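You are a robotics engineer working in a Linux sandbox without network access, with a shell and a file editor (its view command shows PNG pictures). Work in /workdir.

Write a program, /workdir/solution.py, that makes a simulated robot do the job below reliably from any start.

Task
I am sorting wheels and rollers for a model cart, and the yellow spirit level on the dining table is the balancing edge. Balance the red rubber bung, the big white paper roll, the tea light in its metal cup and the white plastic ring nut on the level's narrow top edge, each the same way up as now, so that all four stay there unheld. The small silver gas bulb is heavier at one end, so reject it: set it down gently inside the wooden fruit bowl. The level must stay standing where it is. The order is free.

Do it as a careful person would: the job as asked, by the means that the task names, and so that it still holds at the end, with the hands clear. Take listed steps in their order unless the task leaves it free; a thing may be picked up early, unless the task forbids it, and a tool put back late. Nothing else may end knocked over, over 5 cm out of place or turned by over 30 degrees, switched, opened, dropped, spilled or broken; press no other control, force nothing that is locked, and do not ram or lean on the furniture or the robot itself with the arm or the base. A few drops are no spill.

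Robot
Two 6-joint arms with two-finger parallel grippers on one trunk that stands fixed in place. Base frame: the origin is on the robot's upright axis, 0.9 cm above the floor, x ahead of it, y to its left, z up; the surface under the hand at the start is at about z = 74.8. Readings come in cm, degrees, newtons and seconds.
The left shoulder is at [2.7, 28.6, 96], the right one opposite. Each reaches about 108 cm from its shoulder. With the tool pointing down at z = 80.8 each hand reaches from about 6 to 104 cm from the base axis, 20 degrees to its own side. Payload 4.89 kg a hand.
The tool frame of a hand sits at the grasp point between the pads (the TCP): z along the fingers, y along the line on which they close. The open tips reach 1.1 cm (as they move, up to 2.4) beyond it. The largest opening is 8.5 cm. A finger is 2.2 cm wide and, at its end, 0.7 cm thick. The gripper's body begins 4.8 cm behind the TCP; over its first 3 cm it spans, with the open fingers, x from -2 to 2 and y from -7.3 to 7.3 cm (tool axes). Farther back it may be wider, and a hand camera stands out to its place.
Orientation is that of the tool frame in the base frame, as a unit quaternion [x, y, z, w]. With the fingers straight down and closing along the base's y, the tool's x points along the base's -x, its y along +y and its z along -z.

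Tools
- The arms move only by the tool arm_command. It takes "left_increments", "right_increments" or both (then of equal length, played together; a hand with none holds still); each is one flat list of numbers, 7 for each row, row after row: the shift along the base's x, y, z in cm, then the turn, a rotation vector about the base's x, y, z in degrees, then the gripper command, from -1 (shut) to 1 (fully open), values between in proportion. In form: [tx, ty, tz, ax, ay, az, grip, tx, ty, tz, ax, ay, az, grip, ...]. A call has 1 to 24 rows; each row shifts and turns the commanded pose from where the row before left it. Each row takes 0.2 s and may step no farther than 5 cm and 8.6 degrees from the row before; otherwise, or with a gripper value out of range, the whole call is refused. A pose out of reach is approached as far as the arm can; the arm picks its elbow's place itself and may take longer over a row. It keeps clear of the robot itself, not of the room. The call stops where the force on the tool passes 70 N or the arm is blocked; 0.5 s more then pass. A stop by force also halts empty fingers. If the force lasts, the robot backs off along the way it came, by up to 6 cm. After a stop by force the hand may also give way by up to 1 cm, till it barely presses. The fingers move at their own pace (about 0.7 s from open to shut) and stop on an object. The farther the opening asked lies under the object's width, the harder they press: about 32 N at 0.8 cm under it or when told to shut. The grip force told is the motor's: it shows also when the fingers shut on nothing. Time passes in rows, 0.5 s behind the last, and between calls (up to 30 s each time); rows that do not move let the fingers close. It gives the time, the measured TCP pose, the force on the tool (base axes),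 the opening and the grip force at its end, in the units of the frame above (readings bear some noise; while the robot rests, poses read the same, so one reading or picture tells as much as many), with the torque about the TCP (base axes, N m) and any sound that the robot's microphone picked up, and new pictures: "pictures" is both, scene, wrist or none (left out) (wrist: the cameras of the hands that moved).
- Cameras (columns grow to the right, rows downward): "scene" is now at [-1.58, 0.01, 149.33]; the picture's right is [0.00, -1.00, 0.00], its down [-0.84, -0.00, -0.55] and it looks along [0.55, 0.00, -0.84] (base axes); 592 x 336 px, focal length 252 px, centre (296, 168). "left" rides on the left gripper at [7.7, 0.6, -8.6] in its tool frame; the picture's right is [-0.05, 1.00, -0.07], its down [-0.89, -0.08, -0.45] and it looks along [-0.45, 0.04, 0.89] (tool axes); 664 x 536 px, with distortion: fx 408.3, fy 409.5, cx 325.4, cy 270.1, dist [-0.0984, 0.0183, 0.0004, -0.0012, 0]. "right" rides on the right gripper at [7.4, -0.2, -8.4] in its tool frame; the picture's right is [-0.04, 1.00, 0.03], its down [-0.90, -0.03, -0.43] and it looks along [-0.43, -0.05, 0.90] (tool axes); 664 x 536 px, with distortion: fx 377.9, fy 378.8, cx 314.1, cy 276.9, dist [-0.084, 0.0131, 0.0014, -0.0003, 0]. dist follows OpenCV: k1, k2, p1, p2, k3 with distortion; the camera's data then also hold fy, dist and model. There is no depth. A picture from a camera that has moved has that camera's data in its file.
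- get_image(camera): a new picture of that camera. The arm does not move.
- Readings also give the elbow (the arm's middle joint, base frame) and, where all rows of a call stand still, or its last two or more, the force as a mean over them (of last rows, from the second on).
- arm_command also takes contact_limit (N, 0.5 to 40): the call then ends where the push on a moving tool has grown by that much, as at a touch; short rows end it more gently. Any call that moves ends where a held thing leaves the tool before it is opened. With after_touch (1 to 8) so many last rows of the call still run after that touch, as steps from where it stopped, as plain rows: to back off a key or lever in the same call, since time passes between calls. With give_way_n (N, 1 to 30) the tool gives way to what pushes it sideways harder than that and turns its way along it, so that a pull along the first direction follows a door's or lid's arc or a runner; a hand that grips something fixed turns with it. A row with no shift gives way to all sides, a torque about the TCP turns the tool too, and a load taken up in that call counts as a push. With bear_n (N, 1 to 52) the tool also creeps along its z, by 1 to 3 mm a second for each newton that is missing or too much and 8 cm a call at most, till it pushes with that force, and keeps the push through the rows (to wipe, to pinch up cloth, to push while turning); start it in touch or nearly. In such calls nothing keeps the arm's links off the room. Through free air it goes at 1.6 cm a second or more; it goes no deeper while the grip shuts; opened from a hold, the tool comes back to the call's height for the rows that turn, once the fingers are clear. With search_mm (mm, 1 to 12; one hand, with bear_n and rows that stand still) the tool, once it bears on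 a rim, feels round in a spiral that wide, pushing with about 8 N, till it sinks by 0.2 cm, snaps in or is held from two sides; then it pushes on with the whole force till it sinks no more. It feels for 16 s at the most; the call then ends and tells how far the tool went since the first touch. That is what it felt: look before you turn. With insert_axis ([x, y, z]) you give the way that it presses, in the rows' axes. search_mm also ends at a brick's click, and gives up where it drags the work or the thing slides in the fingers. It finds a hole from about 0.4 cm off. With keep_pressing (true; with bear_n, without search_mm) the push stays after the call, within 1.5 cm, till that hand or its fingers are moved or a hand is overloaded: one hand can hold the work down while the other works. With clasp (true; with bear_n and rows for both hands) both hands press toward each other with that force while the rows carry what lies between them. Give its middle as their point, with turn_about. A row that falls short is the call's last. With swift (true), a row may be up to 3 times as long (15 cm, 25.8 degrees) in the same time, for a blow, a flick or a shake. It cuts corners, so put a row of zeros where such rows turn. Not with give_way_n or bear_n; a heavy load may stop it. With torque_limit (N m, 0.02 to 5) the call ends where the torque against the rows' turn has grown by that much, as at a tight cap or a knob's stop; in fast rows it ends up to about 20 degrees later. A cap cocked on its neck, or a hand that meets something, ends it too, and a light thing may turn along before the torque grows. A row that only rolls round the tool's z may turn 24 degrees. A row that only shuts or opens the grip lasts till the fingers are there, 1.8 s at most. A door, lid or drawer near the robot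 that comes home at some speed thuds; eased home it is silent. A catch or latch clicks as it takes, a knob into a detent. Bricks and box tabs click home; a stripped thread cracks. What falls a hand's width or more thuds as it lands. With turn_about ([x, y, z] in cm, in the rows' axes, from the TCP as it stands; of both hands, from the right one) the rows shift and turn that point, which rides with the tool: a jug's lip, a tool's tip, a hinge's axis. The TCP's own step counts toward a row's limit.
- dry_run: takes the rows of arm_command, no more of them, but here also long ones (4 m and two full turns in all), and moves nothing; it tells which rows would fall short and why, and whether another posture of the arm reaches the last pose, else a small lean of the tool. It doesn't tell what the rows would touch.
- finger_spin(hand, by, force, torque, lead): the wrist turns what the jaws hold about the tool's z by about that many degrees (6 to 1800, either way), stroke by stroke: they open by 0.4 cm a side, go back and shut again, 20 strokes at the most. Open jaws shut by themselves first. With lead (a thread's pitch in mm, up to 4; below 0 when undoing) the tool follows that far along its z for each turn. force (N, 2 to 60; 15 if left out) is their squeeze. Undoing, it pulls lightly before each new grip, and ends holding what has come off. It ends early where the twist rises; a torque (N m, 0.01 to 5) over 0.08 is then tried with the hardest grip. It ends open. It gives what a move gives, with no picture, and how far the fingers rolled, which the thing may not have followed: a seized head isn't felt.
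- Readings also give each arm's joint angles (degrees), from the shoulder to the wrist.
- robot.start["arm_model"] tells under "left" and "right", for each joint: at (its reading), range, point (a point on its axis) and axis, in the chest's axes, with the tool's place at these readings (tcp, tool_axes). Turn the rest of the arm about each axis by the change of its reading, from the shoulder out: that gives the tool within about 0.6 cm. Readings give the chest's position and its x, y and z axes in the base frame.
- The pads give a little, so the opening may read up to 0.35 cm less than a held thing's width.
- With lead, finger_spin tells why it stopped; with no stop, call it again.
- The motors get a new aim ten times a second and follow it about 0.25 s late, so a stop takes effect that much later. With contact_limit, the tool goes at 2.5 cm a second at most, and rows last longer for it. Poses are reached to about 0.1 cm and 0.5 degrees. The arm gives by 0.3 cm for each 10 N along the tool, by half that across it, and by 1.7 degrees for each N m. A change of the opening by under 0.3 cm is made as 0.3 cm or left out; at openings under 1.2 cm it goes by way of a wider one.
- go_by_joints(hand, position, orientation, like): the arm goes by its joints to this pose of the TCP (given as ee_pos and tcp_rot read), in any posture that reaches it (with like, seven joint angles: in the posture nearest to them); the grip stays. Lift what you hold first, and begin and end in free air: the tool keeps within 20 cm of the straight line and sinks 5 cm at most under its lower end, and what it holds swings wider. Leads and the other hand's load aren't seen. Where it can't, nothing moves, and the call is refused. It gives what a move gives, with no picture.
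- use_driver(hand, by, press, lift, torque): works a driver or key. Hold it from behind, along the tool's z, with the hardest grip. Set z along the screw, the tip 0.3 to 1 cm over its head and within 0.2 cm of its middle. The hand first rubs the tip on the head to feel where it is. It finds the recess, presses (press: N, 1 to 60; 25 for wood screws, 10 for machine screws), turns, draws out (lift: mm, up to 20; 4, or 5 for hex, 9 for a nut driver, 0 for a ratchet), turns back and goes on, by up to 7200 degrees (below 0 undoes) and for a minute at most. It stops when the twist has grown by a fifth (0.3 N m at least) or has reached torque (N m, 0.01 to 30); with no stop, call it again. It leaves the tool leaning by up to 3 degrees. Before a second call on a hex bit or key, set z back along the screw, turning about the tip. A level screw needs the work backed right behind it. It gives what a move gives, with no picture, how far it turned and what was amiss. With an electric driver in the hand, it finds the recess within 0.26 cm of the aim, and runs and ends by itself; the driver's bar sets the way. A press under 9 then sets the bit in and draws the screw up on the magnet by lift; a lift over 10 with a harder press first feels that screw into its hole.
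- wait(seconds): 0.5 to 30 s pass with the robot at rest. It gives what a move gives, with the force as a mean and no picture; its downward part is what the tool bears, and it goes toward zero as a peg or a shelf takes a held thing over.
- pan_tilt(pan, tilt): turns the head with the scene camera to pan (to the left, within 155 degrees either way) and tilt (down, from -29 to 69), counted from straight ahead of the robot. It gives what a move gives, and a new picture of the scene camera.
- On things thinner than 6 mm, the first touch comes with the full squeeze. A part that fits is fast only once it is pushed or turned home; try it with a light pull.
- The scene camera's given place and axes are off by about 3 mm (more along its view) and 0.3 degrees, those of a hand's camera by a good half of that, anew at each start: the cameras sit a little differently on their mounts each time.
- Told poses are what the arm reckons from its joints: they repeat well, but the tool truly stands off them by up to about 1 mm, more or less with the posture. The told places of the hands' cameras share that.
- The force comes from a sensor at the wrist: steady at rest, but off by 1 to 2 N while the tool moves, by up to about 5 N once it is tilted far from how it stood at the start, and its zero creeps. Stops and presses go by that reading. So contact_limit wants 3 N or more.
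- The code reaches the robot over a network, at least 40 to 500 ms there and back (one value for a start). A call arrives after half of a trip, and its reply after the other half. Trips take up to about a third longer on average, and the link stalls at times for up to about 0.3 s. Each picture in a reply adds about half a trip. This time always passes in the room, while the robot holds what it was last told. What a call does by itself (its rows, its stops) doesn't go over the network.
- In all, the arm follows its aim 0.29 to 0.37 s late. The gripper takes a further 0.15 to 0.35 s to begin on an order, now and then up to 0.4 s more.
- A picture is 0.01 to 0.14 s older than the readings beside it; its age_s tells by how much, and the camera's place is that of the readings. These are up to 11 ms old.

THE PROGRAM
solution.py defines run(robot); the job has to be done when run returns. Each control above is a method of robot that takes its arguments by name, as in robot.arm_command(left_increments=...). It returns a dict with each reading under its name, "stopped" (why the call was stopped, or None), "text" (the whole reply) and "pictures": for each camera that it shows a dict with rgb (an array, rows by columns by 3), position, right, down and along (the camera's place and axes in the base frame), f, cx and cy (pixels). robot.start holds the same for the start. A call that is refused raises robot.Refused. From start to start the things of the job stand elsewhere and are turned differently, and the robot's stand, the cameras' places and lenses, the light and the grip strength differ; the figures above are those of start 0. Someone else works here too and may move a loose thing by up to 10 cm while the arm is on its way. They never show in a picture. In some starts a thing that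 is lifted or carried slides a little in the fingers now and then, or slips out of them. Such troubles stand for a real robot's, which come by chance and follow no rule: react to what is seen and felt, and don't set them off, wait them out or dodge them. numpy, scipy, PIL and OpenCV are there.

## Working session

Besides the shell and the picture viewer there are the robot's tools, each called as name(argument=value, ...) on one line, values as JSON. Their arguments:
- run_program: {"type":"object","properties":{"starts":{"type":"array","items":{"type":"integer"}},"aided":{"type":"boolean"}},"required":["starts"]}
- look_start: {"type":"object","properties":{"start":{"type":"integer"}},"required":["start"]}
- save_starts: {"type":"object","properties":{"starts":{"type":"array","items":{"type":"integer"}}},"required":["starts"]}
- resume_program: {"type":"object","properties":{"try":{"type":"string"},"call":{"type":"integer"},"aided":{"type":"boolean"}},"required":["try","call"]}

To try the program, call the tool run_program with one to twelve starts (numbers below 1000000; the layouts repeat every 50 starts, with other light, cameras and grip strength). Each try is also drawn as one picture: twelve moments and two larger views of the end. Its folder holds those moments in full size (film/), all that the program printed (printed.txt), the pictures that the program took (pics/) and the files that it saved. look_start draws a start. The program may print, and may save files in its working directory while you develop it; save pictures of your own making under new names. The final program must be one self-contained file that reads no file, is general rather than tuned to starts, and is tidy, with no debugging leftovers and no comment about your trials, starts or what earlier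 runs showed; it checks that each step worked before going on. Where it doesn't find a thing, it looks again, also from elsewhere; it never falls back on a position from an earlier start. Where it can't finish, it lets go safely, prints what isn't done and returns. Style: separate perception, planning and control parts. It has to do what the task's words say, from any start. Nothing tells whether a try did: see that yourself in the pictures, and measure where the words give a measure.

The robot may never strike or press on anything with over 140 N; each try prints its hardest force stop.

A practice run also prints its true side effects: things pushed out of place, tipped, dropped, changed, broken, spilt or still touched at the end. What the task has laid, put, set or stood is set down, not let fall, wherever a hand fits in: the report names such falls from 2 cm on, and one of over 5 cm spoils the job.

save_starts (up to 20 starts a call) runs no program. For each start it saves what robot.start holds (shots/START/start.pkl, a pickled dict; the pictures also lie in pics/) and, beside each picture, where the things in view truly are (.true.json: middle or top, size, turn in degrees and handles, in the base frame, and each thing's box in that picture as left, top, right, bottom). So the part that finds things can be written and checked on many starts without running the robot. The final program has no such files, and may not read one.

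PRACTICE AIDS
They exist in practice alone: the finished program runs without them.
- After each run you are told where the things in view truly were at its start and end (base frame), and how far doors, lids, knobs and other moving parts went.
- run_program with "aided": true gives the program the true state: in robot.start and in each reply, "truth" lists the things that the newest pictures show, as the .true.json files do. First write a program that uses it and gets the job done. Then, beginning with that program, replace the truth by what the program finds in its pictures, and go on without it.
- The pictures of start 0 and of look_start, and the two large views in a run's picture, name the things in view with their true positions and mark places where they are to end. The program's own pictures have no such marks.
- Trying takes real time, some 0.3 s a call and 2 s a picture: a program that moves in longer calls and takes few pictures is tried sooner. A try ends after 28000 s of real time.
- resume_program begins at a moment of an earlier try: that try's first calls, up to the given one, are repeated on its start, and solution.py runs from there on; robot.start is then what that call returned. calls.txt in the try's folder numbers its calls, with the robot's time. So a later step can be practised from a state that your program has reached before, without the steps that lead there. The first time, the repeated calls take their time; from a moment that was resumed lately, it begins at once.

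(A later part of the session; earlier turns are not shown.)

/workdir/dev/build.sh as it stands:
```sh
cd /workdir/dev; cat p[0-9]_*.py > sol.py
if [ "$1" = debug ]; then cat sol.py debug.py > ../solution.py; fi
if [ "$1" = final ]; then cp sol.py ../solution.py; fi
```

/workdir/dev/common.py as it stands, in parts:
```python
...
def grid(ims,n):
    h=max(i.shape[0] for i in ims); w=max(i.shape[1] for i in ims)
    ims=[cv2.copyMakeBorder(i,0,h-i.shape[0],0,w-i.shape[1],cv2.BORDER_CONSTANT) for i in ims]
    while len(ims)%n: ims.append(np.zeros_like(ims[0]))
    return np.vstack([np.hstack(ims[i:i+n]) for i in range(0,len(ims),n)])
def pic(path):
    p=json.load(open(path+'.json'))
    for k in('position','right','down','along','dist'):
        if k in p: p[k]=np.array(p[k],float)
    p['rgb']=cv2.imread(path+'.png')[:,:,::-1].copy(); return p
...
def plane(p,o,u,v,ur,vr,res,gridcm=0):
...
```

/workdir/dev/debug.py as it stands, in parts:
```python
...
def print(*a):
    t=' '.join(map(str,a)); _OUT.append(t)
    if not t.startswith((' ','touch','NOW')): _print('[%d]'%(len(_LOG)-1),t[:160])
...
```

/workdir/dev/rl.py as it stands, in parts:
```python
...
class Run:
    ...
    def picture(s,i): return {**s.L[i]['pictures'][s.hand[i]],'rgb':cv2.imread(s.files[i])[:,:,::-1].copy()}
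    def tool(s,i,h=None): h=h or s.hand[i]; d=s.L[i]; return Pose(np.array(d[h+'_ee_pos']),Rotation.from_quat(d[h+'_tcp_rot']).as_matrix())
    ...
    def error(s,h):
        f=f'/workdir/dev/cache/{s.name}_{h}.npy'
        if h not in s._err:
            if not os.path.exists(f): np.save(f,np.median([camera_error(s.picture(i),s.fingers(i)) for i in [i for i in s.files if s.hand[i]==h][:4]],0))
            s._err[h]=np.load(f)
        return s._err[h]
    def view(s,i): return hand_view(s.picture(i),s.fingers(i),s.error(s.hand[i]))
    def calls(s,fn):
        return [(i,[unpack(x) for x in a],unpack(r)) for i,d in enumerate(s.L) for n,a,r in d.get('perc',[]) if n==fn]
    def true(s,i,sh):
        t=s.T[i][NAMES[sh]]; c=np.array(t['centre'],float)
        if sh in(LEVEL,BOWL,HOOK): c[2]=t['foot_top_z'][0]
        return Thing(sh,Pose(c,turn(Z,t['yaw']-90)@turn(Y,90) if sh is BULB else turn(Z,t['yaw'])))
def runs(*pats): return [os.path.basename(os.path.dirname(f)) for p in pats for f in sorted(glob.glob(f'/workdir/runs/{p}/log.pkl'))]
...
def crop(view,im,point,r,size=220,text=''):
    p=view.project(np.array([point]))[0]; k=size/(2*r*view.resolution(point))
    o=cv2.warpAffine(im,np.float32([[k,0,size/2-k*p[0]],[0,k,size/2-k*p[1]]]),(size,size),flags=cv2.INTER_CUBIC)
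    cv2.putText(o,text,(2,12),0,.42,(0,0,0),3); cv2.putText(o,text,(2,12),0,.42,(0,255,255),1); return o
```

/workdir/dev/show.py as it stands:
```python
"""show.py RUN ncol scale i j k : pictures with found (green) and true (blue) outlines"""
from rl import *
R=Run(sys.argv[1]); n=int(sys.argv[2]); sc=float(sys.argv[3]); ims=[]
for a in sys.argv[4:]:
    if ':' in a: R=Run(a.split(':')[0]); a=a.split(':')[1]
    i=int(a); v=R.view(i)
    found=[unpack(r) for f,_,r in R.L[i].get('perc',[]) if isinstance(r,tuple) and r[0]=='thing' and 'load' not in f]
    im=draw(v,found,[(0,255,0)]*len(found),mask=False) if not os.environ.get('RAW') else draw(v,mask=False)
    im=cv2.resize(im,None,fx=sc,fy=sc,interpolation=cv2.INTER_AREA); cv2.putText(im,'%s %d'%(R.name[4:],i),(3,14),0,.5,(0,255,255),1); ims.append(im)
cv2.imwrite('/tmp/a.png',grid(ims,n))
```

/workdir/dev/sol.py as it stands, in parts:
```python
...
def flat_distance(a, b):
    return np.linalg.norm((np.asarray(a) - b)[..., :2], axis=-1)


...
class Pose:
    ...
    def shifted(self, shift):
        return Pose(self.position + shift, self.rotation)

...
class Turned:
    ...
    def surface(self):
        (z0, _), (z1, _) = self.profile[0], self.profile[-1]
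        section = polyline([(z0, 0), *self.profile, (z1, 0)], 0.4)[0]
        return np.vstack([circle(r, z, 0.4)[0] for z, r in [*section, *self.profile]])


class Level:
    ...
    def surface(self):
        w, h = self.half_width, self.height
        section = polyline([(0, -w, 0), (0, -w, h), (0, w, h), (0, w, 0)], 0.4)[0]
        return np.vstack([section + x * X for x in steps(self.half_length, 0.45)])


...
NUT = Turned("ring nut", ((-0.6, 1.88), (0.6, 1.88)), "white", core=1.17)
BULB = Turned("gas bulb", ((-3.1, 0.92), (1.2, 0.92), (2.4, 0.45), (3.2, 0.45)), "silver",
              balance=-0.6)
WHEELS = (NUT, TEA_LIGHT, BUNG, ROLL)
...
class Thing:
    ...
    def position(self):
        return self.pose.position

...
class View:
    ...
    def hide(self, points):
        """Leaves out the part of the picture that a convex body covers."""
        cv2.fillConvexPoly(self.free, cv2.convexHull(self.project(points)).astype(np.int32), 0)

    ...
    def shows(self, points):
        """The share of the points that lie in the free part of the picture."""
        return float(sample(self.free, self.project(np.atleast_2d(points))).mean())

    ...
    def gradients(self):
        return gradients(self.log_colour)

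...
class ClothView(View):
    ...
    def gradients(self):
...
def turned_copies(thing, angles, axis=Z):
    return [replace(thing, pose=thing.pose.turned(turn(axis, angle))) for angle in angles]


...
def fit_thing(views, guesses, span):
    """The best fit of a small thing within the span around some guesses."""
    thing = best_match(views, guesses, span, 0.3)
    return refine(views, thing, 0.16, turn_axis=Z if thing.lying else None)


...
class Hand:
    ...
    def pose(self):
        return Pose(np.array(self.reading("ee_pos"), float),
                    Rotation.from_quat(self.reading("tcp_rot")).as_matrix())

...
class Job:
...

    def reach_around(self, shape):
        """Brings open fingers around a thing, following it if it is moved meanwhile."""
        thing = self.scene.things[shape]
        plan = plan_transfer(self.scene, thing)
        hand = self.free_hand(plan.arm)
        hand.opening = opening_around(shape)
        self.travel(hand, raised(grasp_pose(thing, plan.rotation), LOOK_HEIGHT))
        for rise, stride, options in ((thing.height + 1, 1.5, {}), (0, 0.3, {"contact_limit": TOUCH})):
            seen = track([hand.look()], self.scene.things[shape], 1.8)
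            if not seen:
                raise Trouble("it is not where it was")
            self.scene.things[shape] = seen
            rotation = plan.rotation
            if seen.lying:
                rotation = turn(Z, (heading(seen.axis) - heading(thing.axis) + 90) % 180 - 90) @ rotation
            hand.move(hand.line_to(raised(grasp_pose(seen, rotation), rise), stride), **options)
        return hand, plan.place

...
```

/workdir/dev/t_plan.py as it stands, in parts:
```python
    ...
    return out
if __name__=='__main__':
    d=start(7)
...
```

View /tmp/a.png

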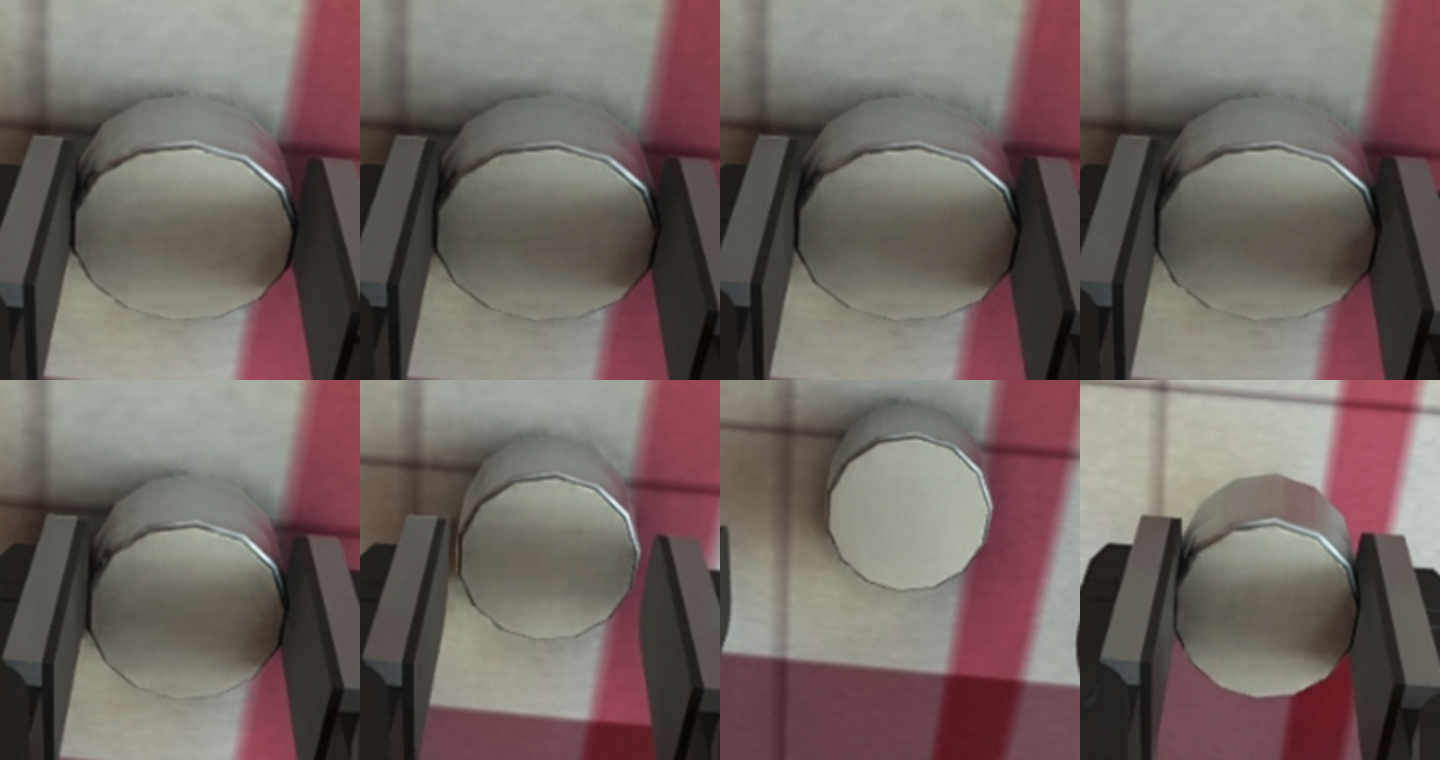

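```bash
cd /workdir/dev && python show.py 011_start12 3 0.75 93 112 127 129 131 139 141 143 60
```

```text
(no output)
```

View /tmp/a.png

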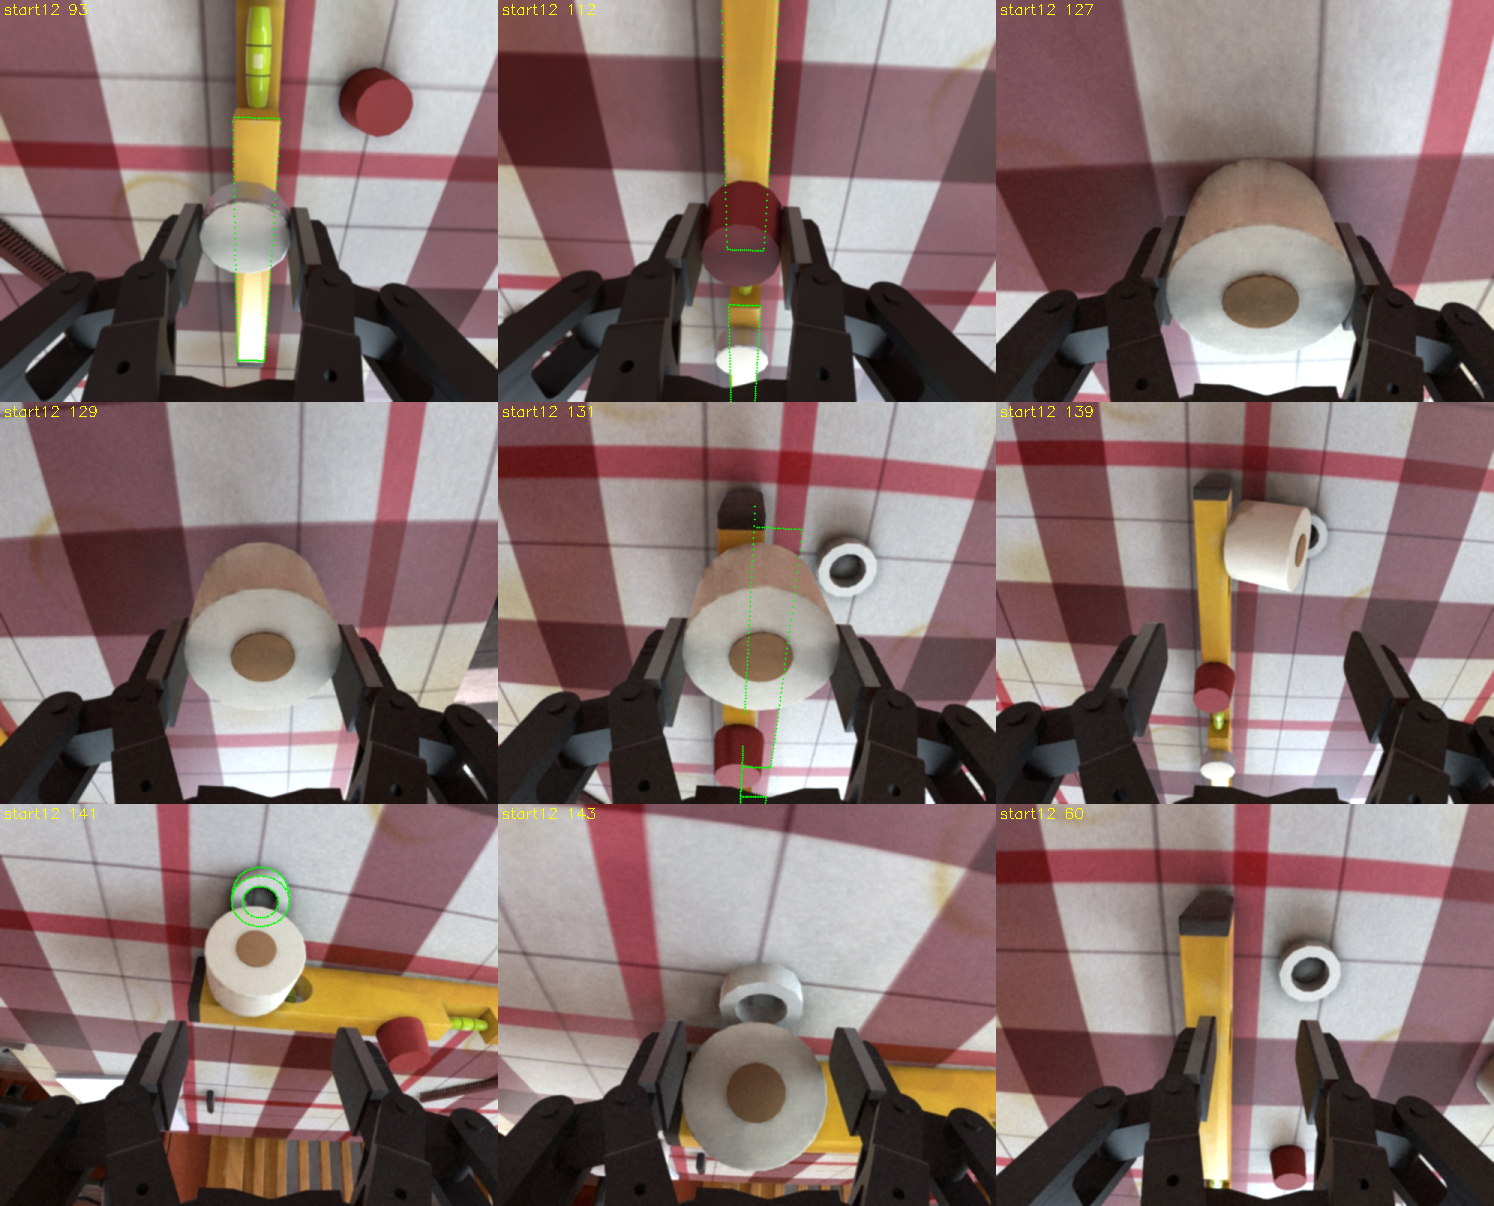

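```bash
cd /workdir/dev && for r in /workdir/runs/01[01]_*; do echo "== $(basename $r)"; grep -B1 -A1 -E "^TROUBLE" $r/out.txt | cut -c1-135 | grep -v '^--'; grep "track_level" $r/out.txt | awk '{print $1,$(NF-3)}' | tr '\n' ' '; echo; done; python -c "
from rl import *
print(list(Run('011_start15').files))"
```

```text
== 010_start0
  [114] track_load: moved [ 0.   -0.   -0.08] paper roll e[ 0.03 -0.1  -0.06]  sc0.72 tilt 1/0 w5.97 (0.1s)
TROUBLE paper roll the right arm stopped short (stopped in row 9 (right hand): the held thing left the tool; the commanded pose is now 
NOW {'name': 'new tag roll', 'centre': [66.7, -16.0, 77.0], 'size': [6.0, 6.0, 4.5], 'yaw': -45.0, 'tilt': 0, 'foot_top_z': [74.8, 79.3
[60] sc0.55 [78] sc0.02 [98] sc0.53 [133] sc0.32 
== 010_start2
  [46] plan_transfer: ring nut right cost 0.2 lean -0 at [-18.1   0.    5.2] (0.1s)
TROUBLE ring nut there is no free way for the arm

== 010_start3
[61] sc0.35 [79] sc0.45 [99] sc0.01 [117] sc0.06 
== 010_start4
  [45] plan_transfer: ring nut right cost 0.5 lean -0 at [-18.1   0.    5.2] (0.2s)
TROUBLE ring nut there is no free way for the arm

== 010_start5
  [45] plan_transfer: ring nut right cost 1.0 lean -10 at [-18.1   0.    5.2] (0.1s)
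TROUBLE ring nut there is no free way for the arm

== 010_start6
  [45] plan_transfer: ring nut right cost 0.4 lean -0 at [6.3 0.  5.2] (0.2s)
TROUBLE ring nut there is no free way for the arm

== 011_start10
[62] sc0.47 [95] sc0.43 [115] sc0.18 [133] sc0.01 
== 011_start11
[61] sc0.33 [95] sc0.22 [115] sc0.01 [134] sc0.32 
== 011_start12
  [58] track_load: moved [ 0.12  0.03 -0.27] ring nut e[ 0.02  0.04 -0.01]  sc0.70 tilt 0/0 w3.77 (0.1s)
TROUBLE ring nut the right arm stopped short (stopped in row 17 (right hand): the held thing left the tool; the commanded pose is now t
NOW {'name': 'tap back nut', 'centre': [73.2, -19.9, 76.9], 'size': [3.8, 3.3, 1.2], 'yaw': 147.0, 'tilt': 0, 'foot_top_z': [76.3, 77.5
  [143] track: None (0.0s)
TROUBLE ring nut it is not where it was
NOW {'name': 'tap back nut', 'centre': [72.8, -20.1, 76.9], 'size': [3.8, 3.3, 1.2], 'yaw': 158.0, 'tilt': 0, 'foot_top_z': [76.3, 77.5
  [151] track: None (0.0s)
TROUBLE ring nut it is not where it was
NOW {'name': 'tap back nut', 'centre': [72.8, -20.1, 76.9], 'size': [3.8, 3.3, 1.2], 'yaw': 158.0, 'tilt': 0, 'foot_top_z': [76.3, 77.5
[93] sc0.03 [112] sc0.29 [131] sc0.11 [133] sc0.10 [135] sc0.10 
== 011_start13
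  [30] track: None (0.1s)
TROUBLE gas bulb it is not where it was
NOW {'name': 'gas bulb', 'centre': [44.6, -0.7, 75.6], 'size': [1.7, 6.4, 1.8], 'yaw': -77.0, 'tilt': 54, 'foot_top_z': [74.4, 76.8]}
  [132] track_load: moved [-0.38  0.05  0.4 ] paper roll e[ 0.11  0.12 -0.12]  sc0.67 tilt 1/0 w5.96 (0.1s)
TROUBLE paper roll the left arm stopped short (stopped in row 9 (left hand): the held thing left the tool; the commanded pose is now th
NOW {'name': 'new tag roll', 'centre': [69.7, -2.7, 77.0], 'size': [6.0, 6.0, 4.5], 'yaw': -102.0, 'tilt': 0, 'foot_top_z': [74.8, 79.3
[48] sc0.57 [95] sc0.22 [115] sc0.20 [173] sc0.01 
== 011_start15
  [58] track_load: moved [ 0.1  -0.02 -0.18] ring nut e[0.01 0.01 0.03]  sc0.66 tilt 0/0 w3.63 (0.1s)
TROUBLE ring nut the right arm stopped short (stopped in row 11 (right hand): the held thing left the tool; the commanded pose is now t
NOW {'name': 'tap back nut', 'centre': [56.5, -30.1, 75.7], 'size': [3.8, 3.3, 1.2], 'yaw': 120.0, 'tilt': 180, 'foot_top_z': [75.1, 76
  [97] track: None (0.0s)
TROUBLE rubber bung it is not where it was
NOW {'name': 'rubber bung', 'centre': [67.5, 22.9, 76.5], 'size': [3.6, 3.6, 2.8], 'yaw': 125.0, 'tilt': 0, 'foot_top_z': [75.1, 77.9]}
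[88] sc0.39 [115] sc0.06 [134] sc0.01 
== 011_start17
[60] sc0.21 [94] sc0.42 [113] sc0.38 [132] sc0.08 
== 011_start26
  [30] track: None (0.1s)
TROUBLE gas bulb it is not where it was
NOW {'name': 'gas bulb', 'centre': [34.9, 14.9, 75.9], 'size': [1.7, 6.4, 1.8], 'yaw': -83.0, 'tilt': 54, 'foot_top_z': [74.7, 77.2]}
[51] sc0.02 [80] sc0.08 [100] sc0.38 [119] sc0.01 
== 011_start27
   grip 1.58 1.8 18.5
TROUBLE gas bulb the right arm stopped short (stopped in row 6 (right hand): the held thing left the tool; the commanded pose is now th
NOW {'name': 'gas bulb', 'centre': [53.8, 19.5, 76.1], 'size': [1.7, 6.4, 1.8], 'yaw': 116.0, 'tilt': 90, 'foot_top_z': [75.2, 77.0]}
  [47] track: None (0.0s)
TROUBLE ring nut it is not where it was
NOW {'name': 'tap back nut', 'centre': [45.2, -3.6, 75.8], 'size': [3.8, 3.3, 1.2], 'yaw': 143.0, 'tilt': 0, 'foot_top_z': [75.2, 76.4]
[81] sc0.35 [101] sc0.41 [120] sc0.05 [159] sc0.40 
== 011_start31
  [31] track: None (0.1s)
TROUBLE gas bulb it is not where it was
NOW {'name': 'gas bulb', 'centre': [37.2, 7.4, 76.4], 'size': [1.7, 6.4, 1.8], 'yaw': -86.0, 'tilt': 0, 'foot_top_z': [75.5, 77.3]}
  [48] track_load: moved [-0.05  0.08  0.1 ] ring nut e[ 0.01  0.08 -0.02]  sc0.63 tilt 1/0 w3.61 (0.1s)
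TROUBLE ring nut the right arm stopped short (stopped in row 7 (right hand): the held thing left the tool; the commanded pose is now th
NOW {'name': 'tap back nut', 'centre': [62.3, -30.6, 76.1], 'size': [3.8, 3.3, 1.2], 'yaw': -42.0, 'tilt': 0, 'foot_top_z': [75.5, 76.7
  [149] track: None (0.0s)
TROUBLE ring nut it is not where it was
NOW {'name': 'tap back nut', 'centre': [62.3, -30.6, 76.1], 'size': [3.8, 3.3, 1.2], 'yaw': -42.0, 'tilt': 0, 'foot_top_z': [75.5, 76.7
  [157] track: None (0.0s)
TROUBLE ring nut it is not where it was
NOW {'name': 'tap back nut', 'centre': [62.3, -30.6, 76.1], 'size': [3.8, 3.3, 1.2], 'yaw': -42.0, 'tilt': 0, 'foot_top_z': [75.5, 76.7
[80] sc0.41 [82] sc0.41 [101] sc0.02 [120] sc0.35 
== 011_start7
[60] sc0.02 [90] sc0.53 [109] sc0.54 [128] sc0.31 
== 011_start8
[62] sc0.44 [95] sc0.08 [115] sc0.55 [133] sc0.14 
== 011_start9
  [52] track: None (0.0s)
TROUBLE ring nut it is not where it was
NOW {'name': 'tap back nut', 'centre': [71.9, -41.7, 76.4], 'size': [3.8, 3.3, 1.2], 'yaw': 2.0, 'tilt': 0, 'foot_top_z': [75.8, 77.0]}
  [61] track: None (0.0s)
TROUBLE tea light it is not where it was
NOW {'name': 'tea light', 'centre': [44.3, -18.9, 76.6], 'size': [3.8, 3.8, 1.5], 'yaw': -80.0, 'tilt': 0, 'foot_top_z': [75.8, 77.3]}
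  [96] track_load: moved [-0.05  0.02  0.  ] paper roll e[-0.03 -0.11 -0.08]  sc0.69 tilt 1/0 w5.92 (0.1s)
TROUBLE paper roll the left arm stopped short (stopped in row 7 (left hand): the held thing left the tool; the commanded pose is now th
NOW {'name': 'new tag roll', 'centre': [51.3, -2.8, 78.1], 'size': [6.0, 6.0, 4.5], 'yaw': -100.0, 'tilt': 0, 'foot_top_z': [75.8, 80.3
  [106] track: None (0.0s)
TROUBLE ring nut it is not where it was
NOW {'name': 'tap back nut', 'centre': [71.9, -41.7, 76.4], 'size': [3.8, 3.3, 1.2], 'yaw': 2.0, 'tilt': 0, 'foot_top_z': [75.8, 77.0]}
[80] sc0.52 [138] sc0.52 [157] sc0.39 [176] sc0.28 
[6, 8, 10, 12, 15, 17, 19, 21, 24, 26, 28, 30, 36, 38, 40, 45, 48, 50, 56, 58, 60, 63, 65, 67, 84, 86, 88, 92, 95, 97, 98, 101, 103, 105, 111, 113, 115, 119, 121, 123, 130, 132, 134, 138, 145, 147, 149, 151, 154, 156, 158, 160, 163, 165]
```

```bash
cd /workdir/dev && RAW=1 python show.py 011_start15 4 0.6 48 50 60 97 011_start13:30 011_start26:30 011_start27:47 011_start31:31 149 011_start9:52 61 106
```

```text
(no output)
```

View /tmp/a.png

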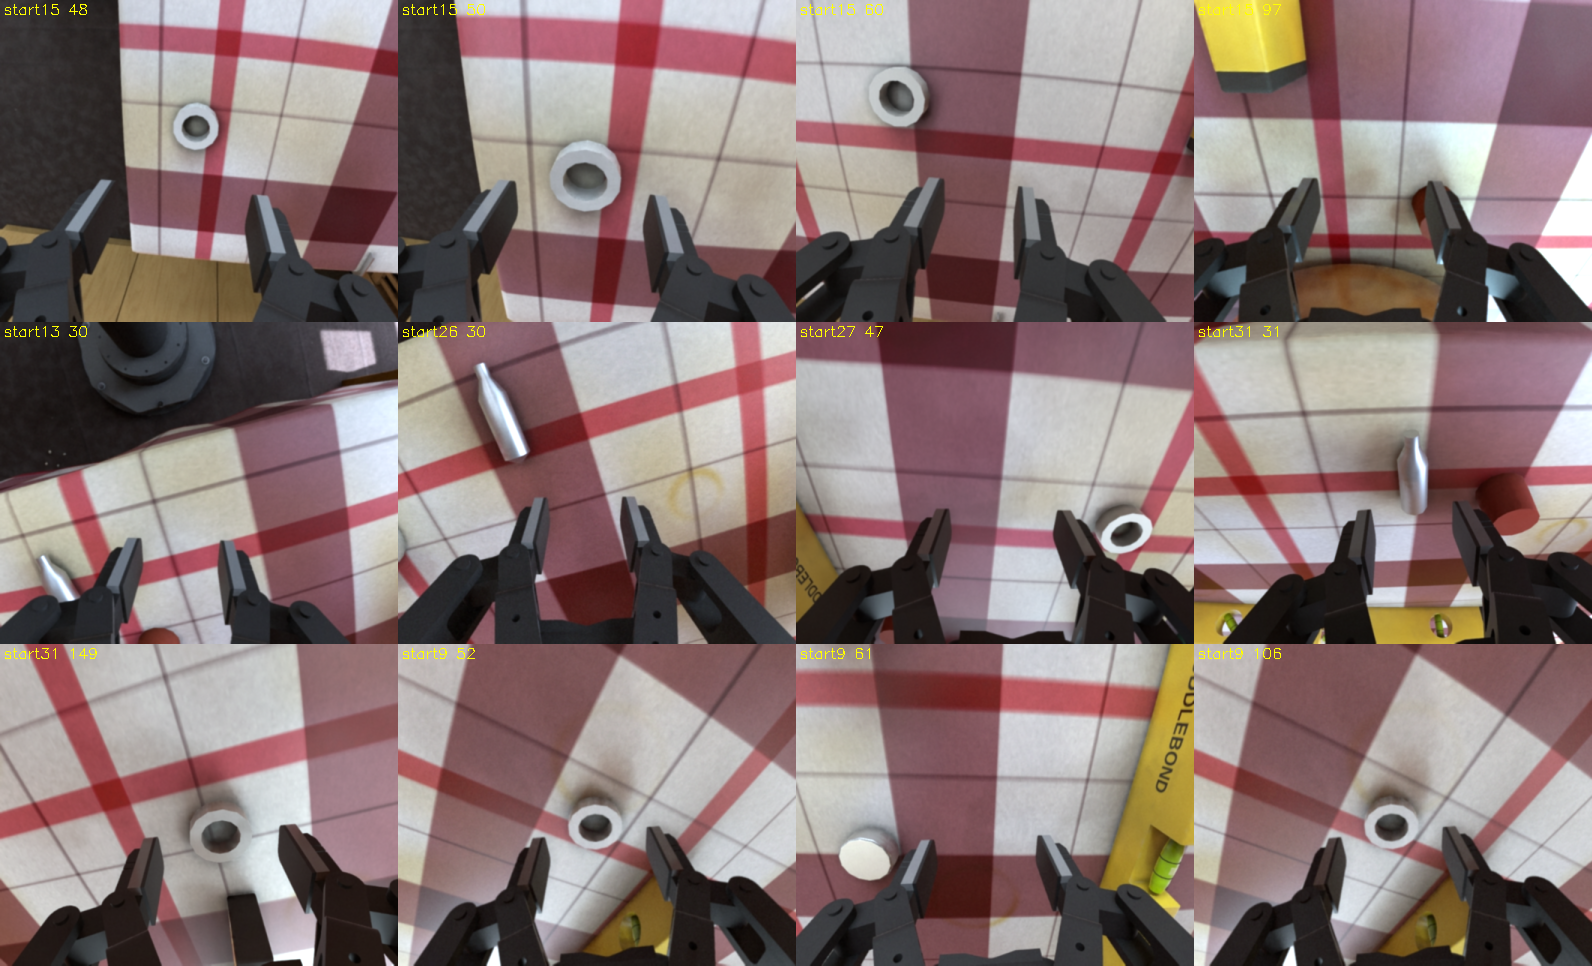

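```bash
cd /workdir/dev && cat > /tmp/z.py <<'E'
from rl import *
R=Run('011_start15'); ims=[]
for i in (48,50,56,58,60,63):
    v=R.view(i); t=R.true(i,NUT); im=R.picture(i)['rgb'][:,:,::-1].copy()
    ims.append(crop(v,im,t.position,3,380,'%d tilt %s'%(i,R.T[i]['tap back nut']['tilt'])))
R=Run('011_start12')
for i in (50,143):
    v=R.view(i); t=R.true(i,NUT); im=R.picture(i)['rgb'][:,:,::-1].copy()
    ims.append(crop(v,im,t.position,3,380,'%d tilt %s'%(i,R.T[i]['tap back nut']['tilt'])))
cv2.imwrite('/tmp/a.png',grid(ims,4))
E
PYTHONPATH=. python /tmp/z.py
```

```text
Traceback (most recent call last):
  File "/tmp/z.py", line 1, in <module>
    from rl import *
  File "/workdir/dev/rl.py", line 2, in <module>
    from common import *
  File "/workdir/dev/common.py", line 1, in <module>
    import json,pickle,os,numpy as np,cv2
ModuleNotFoundError: No module named 'cv2'
```

View /tmp/a.png

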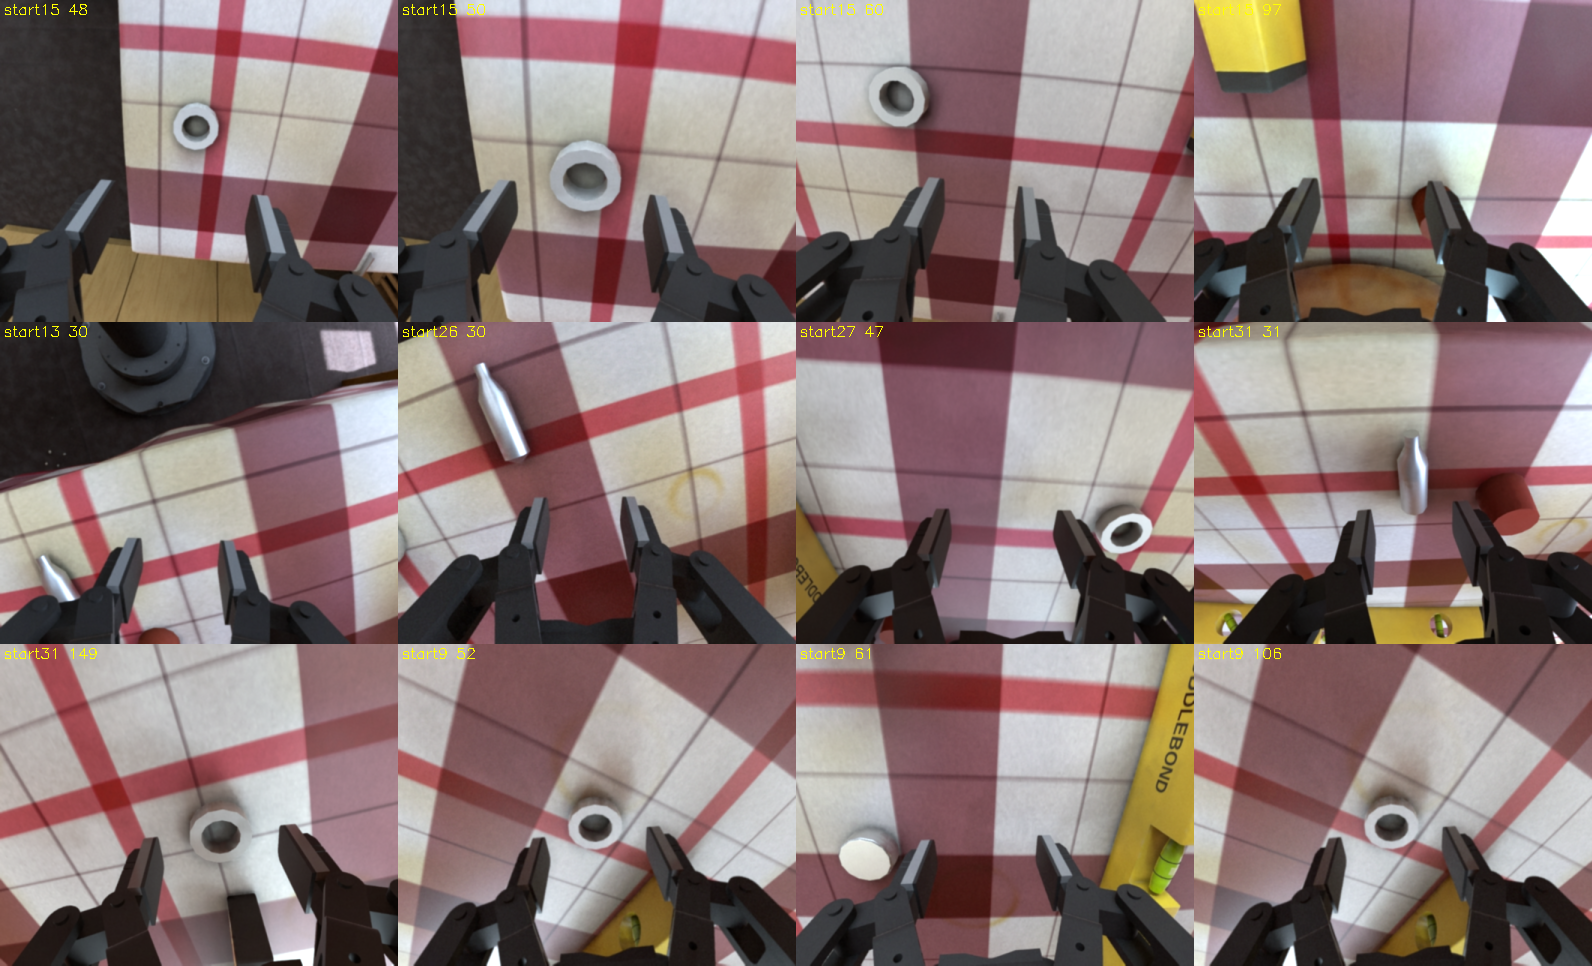

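```bash
cd /workdir/dev && cp /tmp/z.py z.py && python z.py && echo ok
```

```text
ok
```

View /tmp/a.png

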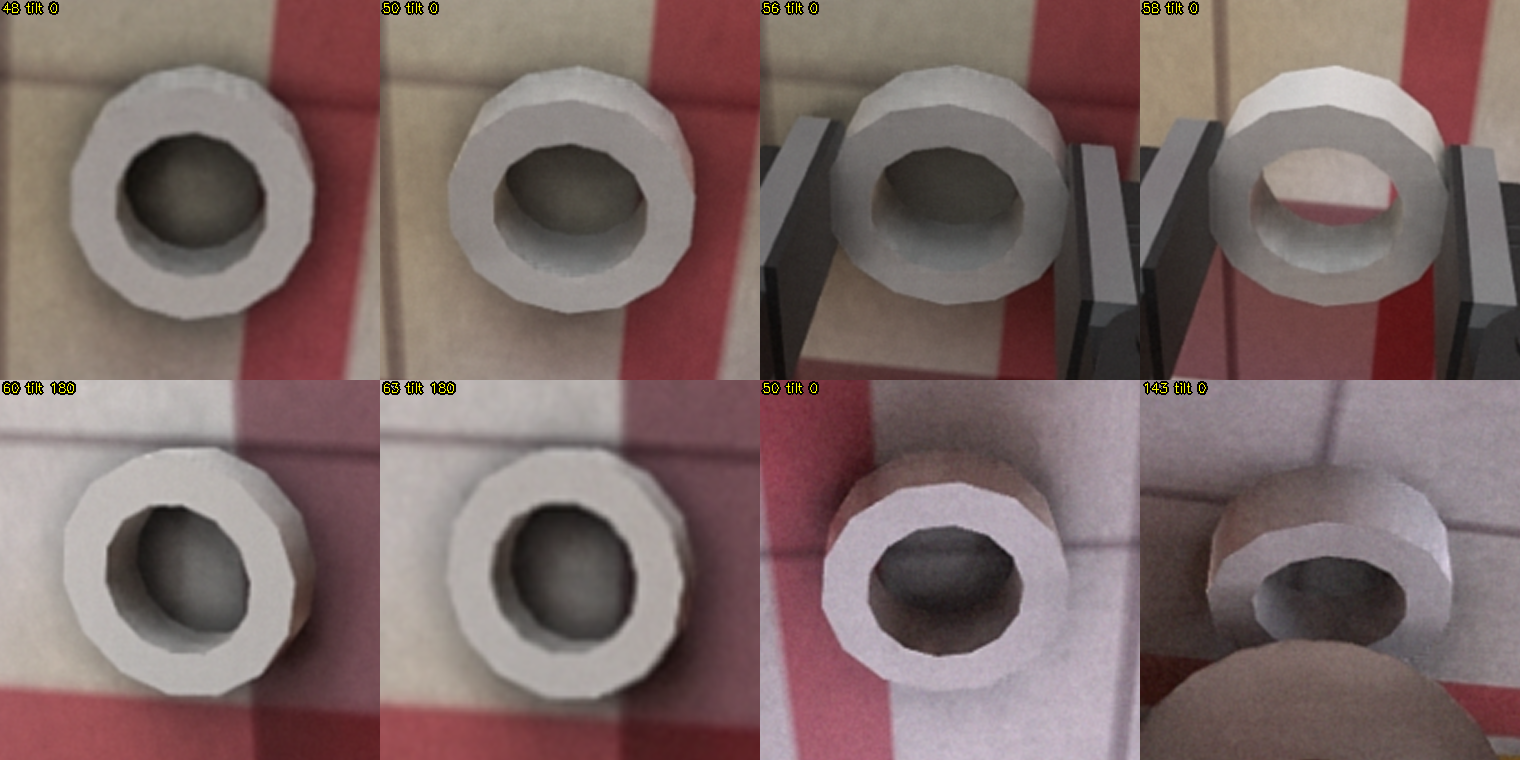

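```bash
cd /workdir/dev && cat > z.py <<'E'
from rl import *
ims=[]
for n in runs('011_*')[:12]:
    R=Run(n)
    i=[i for i,a,r in R.calls('track') if a[1].shape is BULB][0]
    t=R.true(i,BULB); p=R.picture(i); p['position']=p['position']+R.tool(i).rotation@R.error(R.hand[i])
    im=plane(p,t.position,t.axis,np.cross(t.axis,Z),(-4.5,4.5),(-2,2),.02,1)
    cv2.putText(im,n[4:]+' %s'%R.T[i]['gas bulb']['tilt'],(20,190),0,.5,(0,255,255)); ims.append(im)
cv2.imwrite('/tmp/a.png',grid(ims,3))
E
python z.py && echo ok
```

```text
ok
```

View /tmp/a.png

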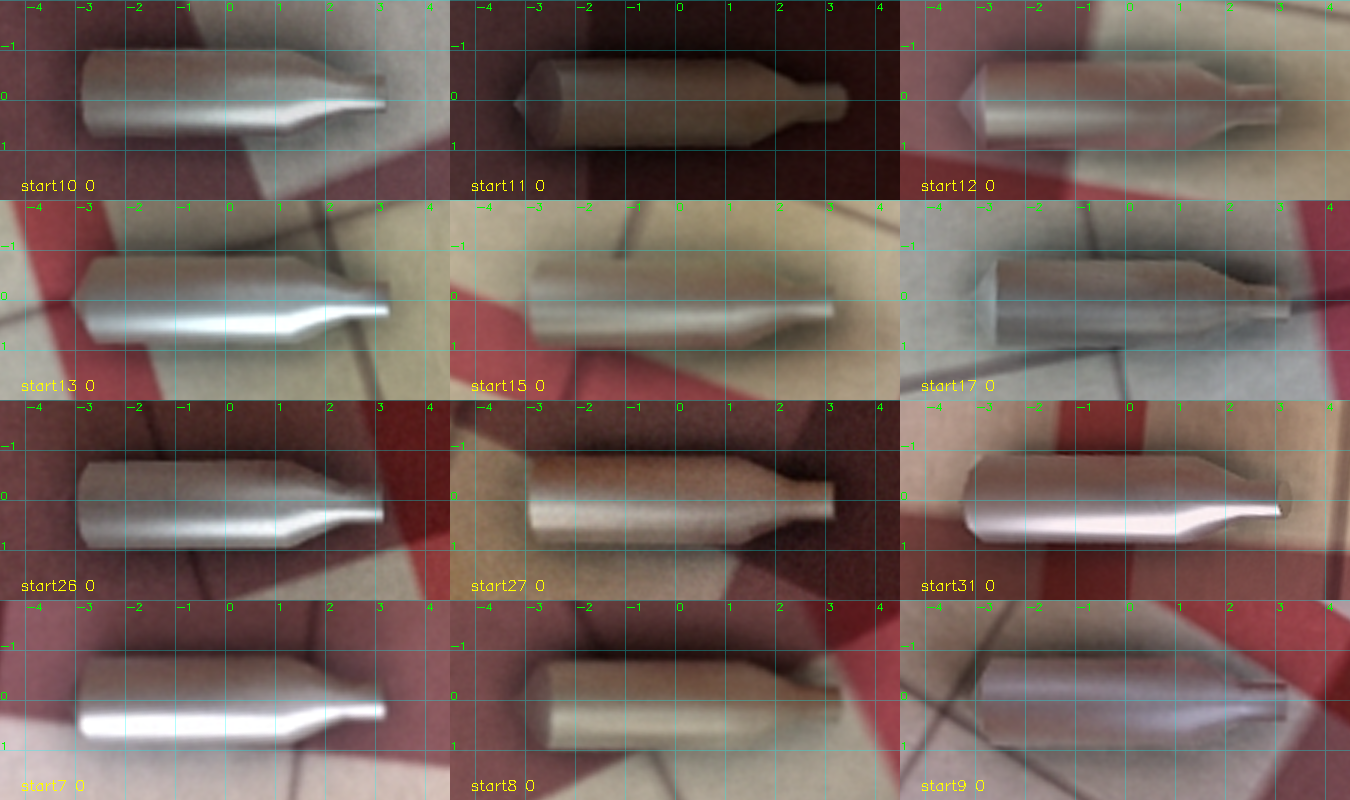

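```bash
cd /workdir/dev && sed -i 's/((-3.1, 0.92), (1.2, 0.92), (2.4, 0.45), (3.2, 0.45))/((-2.8, 0.88), (1.3, 0.88), (2.35, 0.4), (3.2, 0.4))/' p1_models.py && sh build.sh && cat > t_close.py <<'E'
from rl import *
import sol
def field(pic,view,sig,thr,win):
    rgb=np.asarray(pic['rgb'],np.float32); b=cv2.GaussianBlur(rgb,(0,0),1.0)
    white=(b.reshape(-1,3).mean(0)/view.colour.reshape(-1,3).mean(0))
    lc=np.log(cv2.GaussianBlur(rgb,(0,0),sig)/white+.07); gx,gy=gradients(lc)
    f=np.dstack([(gx*gx-gy*gy).sum(2),(2*gx*gy).sum(2)])
    crest=cv2.dilate(np.hypot(f[...,0],f[...,1]),np.ones((win,win),np.uint8))
    return f/(crest+thr**2)[...,None]
VAR=eval(os.environ.get('VAR','[(1,.03,3),(1,.015,3),(1.5,.015,3),(1.5,.008,3),(1.5,.008,7),(2.2,.008,5),(2.2,.004,5),(1.5,.008,1)]'))
def go(n):
    R=Run(n); out=[]
    for i,a,r in R.calls('track'):
        if 'reach_around' not in R.L[i]['stack']: continue
        sh=a[1].shape; t=R.true(i,sh); v=R.view(i); p=R.picture(i)
        if v.shows(t.surface())<.8 or (n,i) in(('011_start12',141),('011_start12',143),('011_start12',149),('011_start12',151)): continue
        t=replace(t,pose=t.pose.shifted((a[1].position[2]-t.position[2])*Z)); free=v.free.copy(); row=[]
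        v.hide(t.surface()); free2=v.free
        for var in VAR:
            v._edges={0:field(p,v,*var)}; v.free=free
            g=turned_copies(t,range(0,360,15) if t.lying else [0])
            f=fit_thing([v],g,1.5); v.free=free2
            b=fit_thing([v],g,10 if not t.lying else 7)
            row.append((f.score,b.score,flat_distance(f.position,t.position)))
        out.append((n,i,sh.name,row))
    return out
if __name__=='__main__':
    from multiprocessing import Pool
    O=sum(Pool(2).map(go,runs('010_*','011_*')),[])
    for sh in(*WHEELS,BULB):
        A=np.array([o[3] for o in O if o[2]==sh.name]); print(sh.name,len(A))
        for k,var in enumerate(VAR):
            a=A[:,k]; print('  ',var,'true',np.percentile(a[:,0],[0,10,50]).round(2),'false',np.percentile(a[:,1],[50,90,100]).round(2),'gap %.2f'%(a[:,0]-a[:,1]).min(),'err',np.percentile(a[:,2],[50,100]).round(2))
E
time python t_close.py
```

```text
ring nut 37
   (1, 0.03, 3) true [0.31 0.38 0.65] false [0.35 0.45 0.49] gap -0.03 err [0.09 0.76]
   (1, 0.015, 3) true [0.29 0.38 0.63] false [0.4  0.49 0.53] gap -0.08 err [0.09 0.8 ]
   (1.5, 0.015, 3) true [0.34 0.44 0.68] false [0.42 0.5  0.53] gap -0.05 err [0.09 0.87]
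   (1.5, 0.008, 3) true [0.37 0.46 0.68] false [0.46 0.52 0.54] gap -0.07 err [0.09 0.87]
   (1.5, 0.008, 7) true [0.27 0.35 0.6 ] false [0.32 0.38 0.4 ] gap -0.03 err [0.09 1.08]
   (2.2, 0.008, 5) true [0.37 0.51 0.65] false [0.41 0.47 0.5 ] gap -0.06 err [0.09 1.06]
   (2.2, 0.004, 5) true [0.38 0.44 0.65] false [0.43 0.47 0.51] gap -0.05 err [0.09 1.06]
   (1.5, 0.008, 1) true [0.76 0.85 0.93] false [0.61 0.69 0.73] gap 0.13 err [0.09 0.23]
tea light 29
   (1, 0.03, 3) true [0.35 0.44 0.52] false [0.37 0.5  0.56] gap -0.14 err [0.13 0.58]
   (1, 0.015, 3) true [0.33 0.46 0.54] false [0.42 0.55 0.61] gap -0.15 err [0.13 0.6 ]
   (1.5, 0.015, 3) true [0.36 0.49 0.62] false [0.47 0.59 0.64] gap -0.11 err [0.14 0.74]
   (1.5, 0.008, 3) true [0.41 0.5  0.63] false [0.5  0.62 0.65] gap -0.11 err [0.14 0.66]
   (1.5, 0.008, 7) true [0.31 0.38 0.54] false [0.38 0.46 0.51] gap -0.10 err [0.13 0.66]
   (2.2, 0.008, 5) true [0.38 0.45 0.63] false [0.46 0.56 0.64] gap -0.14 err [0.13 0.71]
   (2.2, 0.004, 5) true [0.41 0.46 0.64] false [0.49 0.57 0.65] gap -0.14 err [0.13 0.71]
   (1.5, 0.008, 1) true [0.75 0.8  0.87] false [0.68 0.81 0.87] gap 0.00 err [0.16 0.38]
rubber bung 29
   (1, 0.03, 3) true [0.5  0.58 0.67] false [0.35 0.46 0.54] gap 0.12 err [0.11 0.22]
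   (1, 0.015, 3) true [0.3  0.48 0.69] false [0.37 0.51 0.53] gap -0.09 err [0.13 1.82]
   (1.5, 0.015, 3) true [0.44 0.61 0.72] false [0.43 0.52 0.57] gap 0.01 err [0.11 1.38]
   (1.5, 0.008, 3) true [0.38 0.55 0.73] false [0.46 0.55 0.58] gap -0.11 err [0.12 1.82]
   (1.5, 0.008, 7) true [0.5  0.57 0.65] false [0.31 0.44 0.53] gap 0.12 err [0.11 0.22]
   (2.2, 0.008, 5) true [0.59 0.64 0.71] false [0.41 0.52 0.58] gap 0.13 err [0.11 0.26]
   (2.2, 0.004, 5) true [0.59 0.64 0.71] false [0.42 0.47 0.56] gap 0.13 err [0.11 0.26]
   (1.5, 0.008, 1) true [0.83 0.88 0.92] false [0.64 0.71 0.8 ] gap 0.10 err [0.13 0.22]
paper roll 34
   (1, 0.03, 3) true [0.37 0.41 0.61] false [0.25 0.32 0.41] gap 0.10 err [0.11 0.3 ]
   (1, 0.015, 3) true [0.4  0.44 0.63] false [0.3  0.38 0.41] gap 0.06 err [0.1  0.31]
   (1.5, 0.015, 3) true [0.45 0.5  0.67] false [0.33 0.42 0.43] gap 0.11 err [0.11 0.31]
   (1.5, 0.008, 3) true [0.47 0.51 0.69] false [0.37 0.45 0.46] gap 0.08 err [0.11 0.31]
   (1.5, 0.008, 7) true [0.36 0.43 0.62] false [0.27 0.33 0.41] gap 0.07 err [0.11 0.29]
   (2.2, 0.008, 5) true [0.45 0.52 0.69] false [0.35 0.42 0.44] gap 0.09 err [0.11 0.27]
   (2.2, 0.004, 5) true [0.45 0.53 0.7 ] false [0.36 0.42 0.46] gap 0.07 err [0.11 0.27]
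   (1.5, 0.008, 1) true [0.73 0.81 0.89] false [0.51 0.59 0.66] gap 0.24 err [0.12 0.3 ]
gas bulb 43
   (1, 0.03, 3) true [0.38 0.4  0.46] false [0.35 0.41 0.65] gap -0.05 err [0.33 1.97]
   (1, 0.015, 3) true [0.42 0.45 0.51] false [0.38 0.47 0.67] gap -0.05 err [0.33 1.97]
   (1.5, 0.015, 3) true [0.45 0.48 0.53] false [0.43 0.5  0.72] gap -0.03 err [0.4  1.72]
   (1.5, 0.008, 3) true [0.46 0.51 0.55] false [0.45 0.53 0.73] gap -0.04 err [0.37 1.72]
   (1.5, 0.008, 7) true [0.37 0.39 0.43] false [0.35 0.42 0.6 ] gap -0.02 err [0.32 1.97]
   (2.2, 0.008, 5) true [0.43 0.45 0.49] false [0.42 0.49 0.67] gap -0.05 err [0.44 2.  ]
   (2.2, 0.004, 5) true [0.44 0.46 0.49] false [0.44 0.5  0.68] gap -0.07 err [0.4 2. ]
   (1.5, 0.008, 1) true [0.69 0.72 0.78] false [0.64 0.73 0.91] gap -0.04 err [0.2  1.53]
real	4m41.996s
user	9m11.957s
sys	0m6.914s
```

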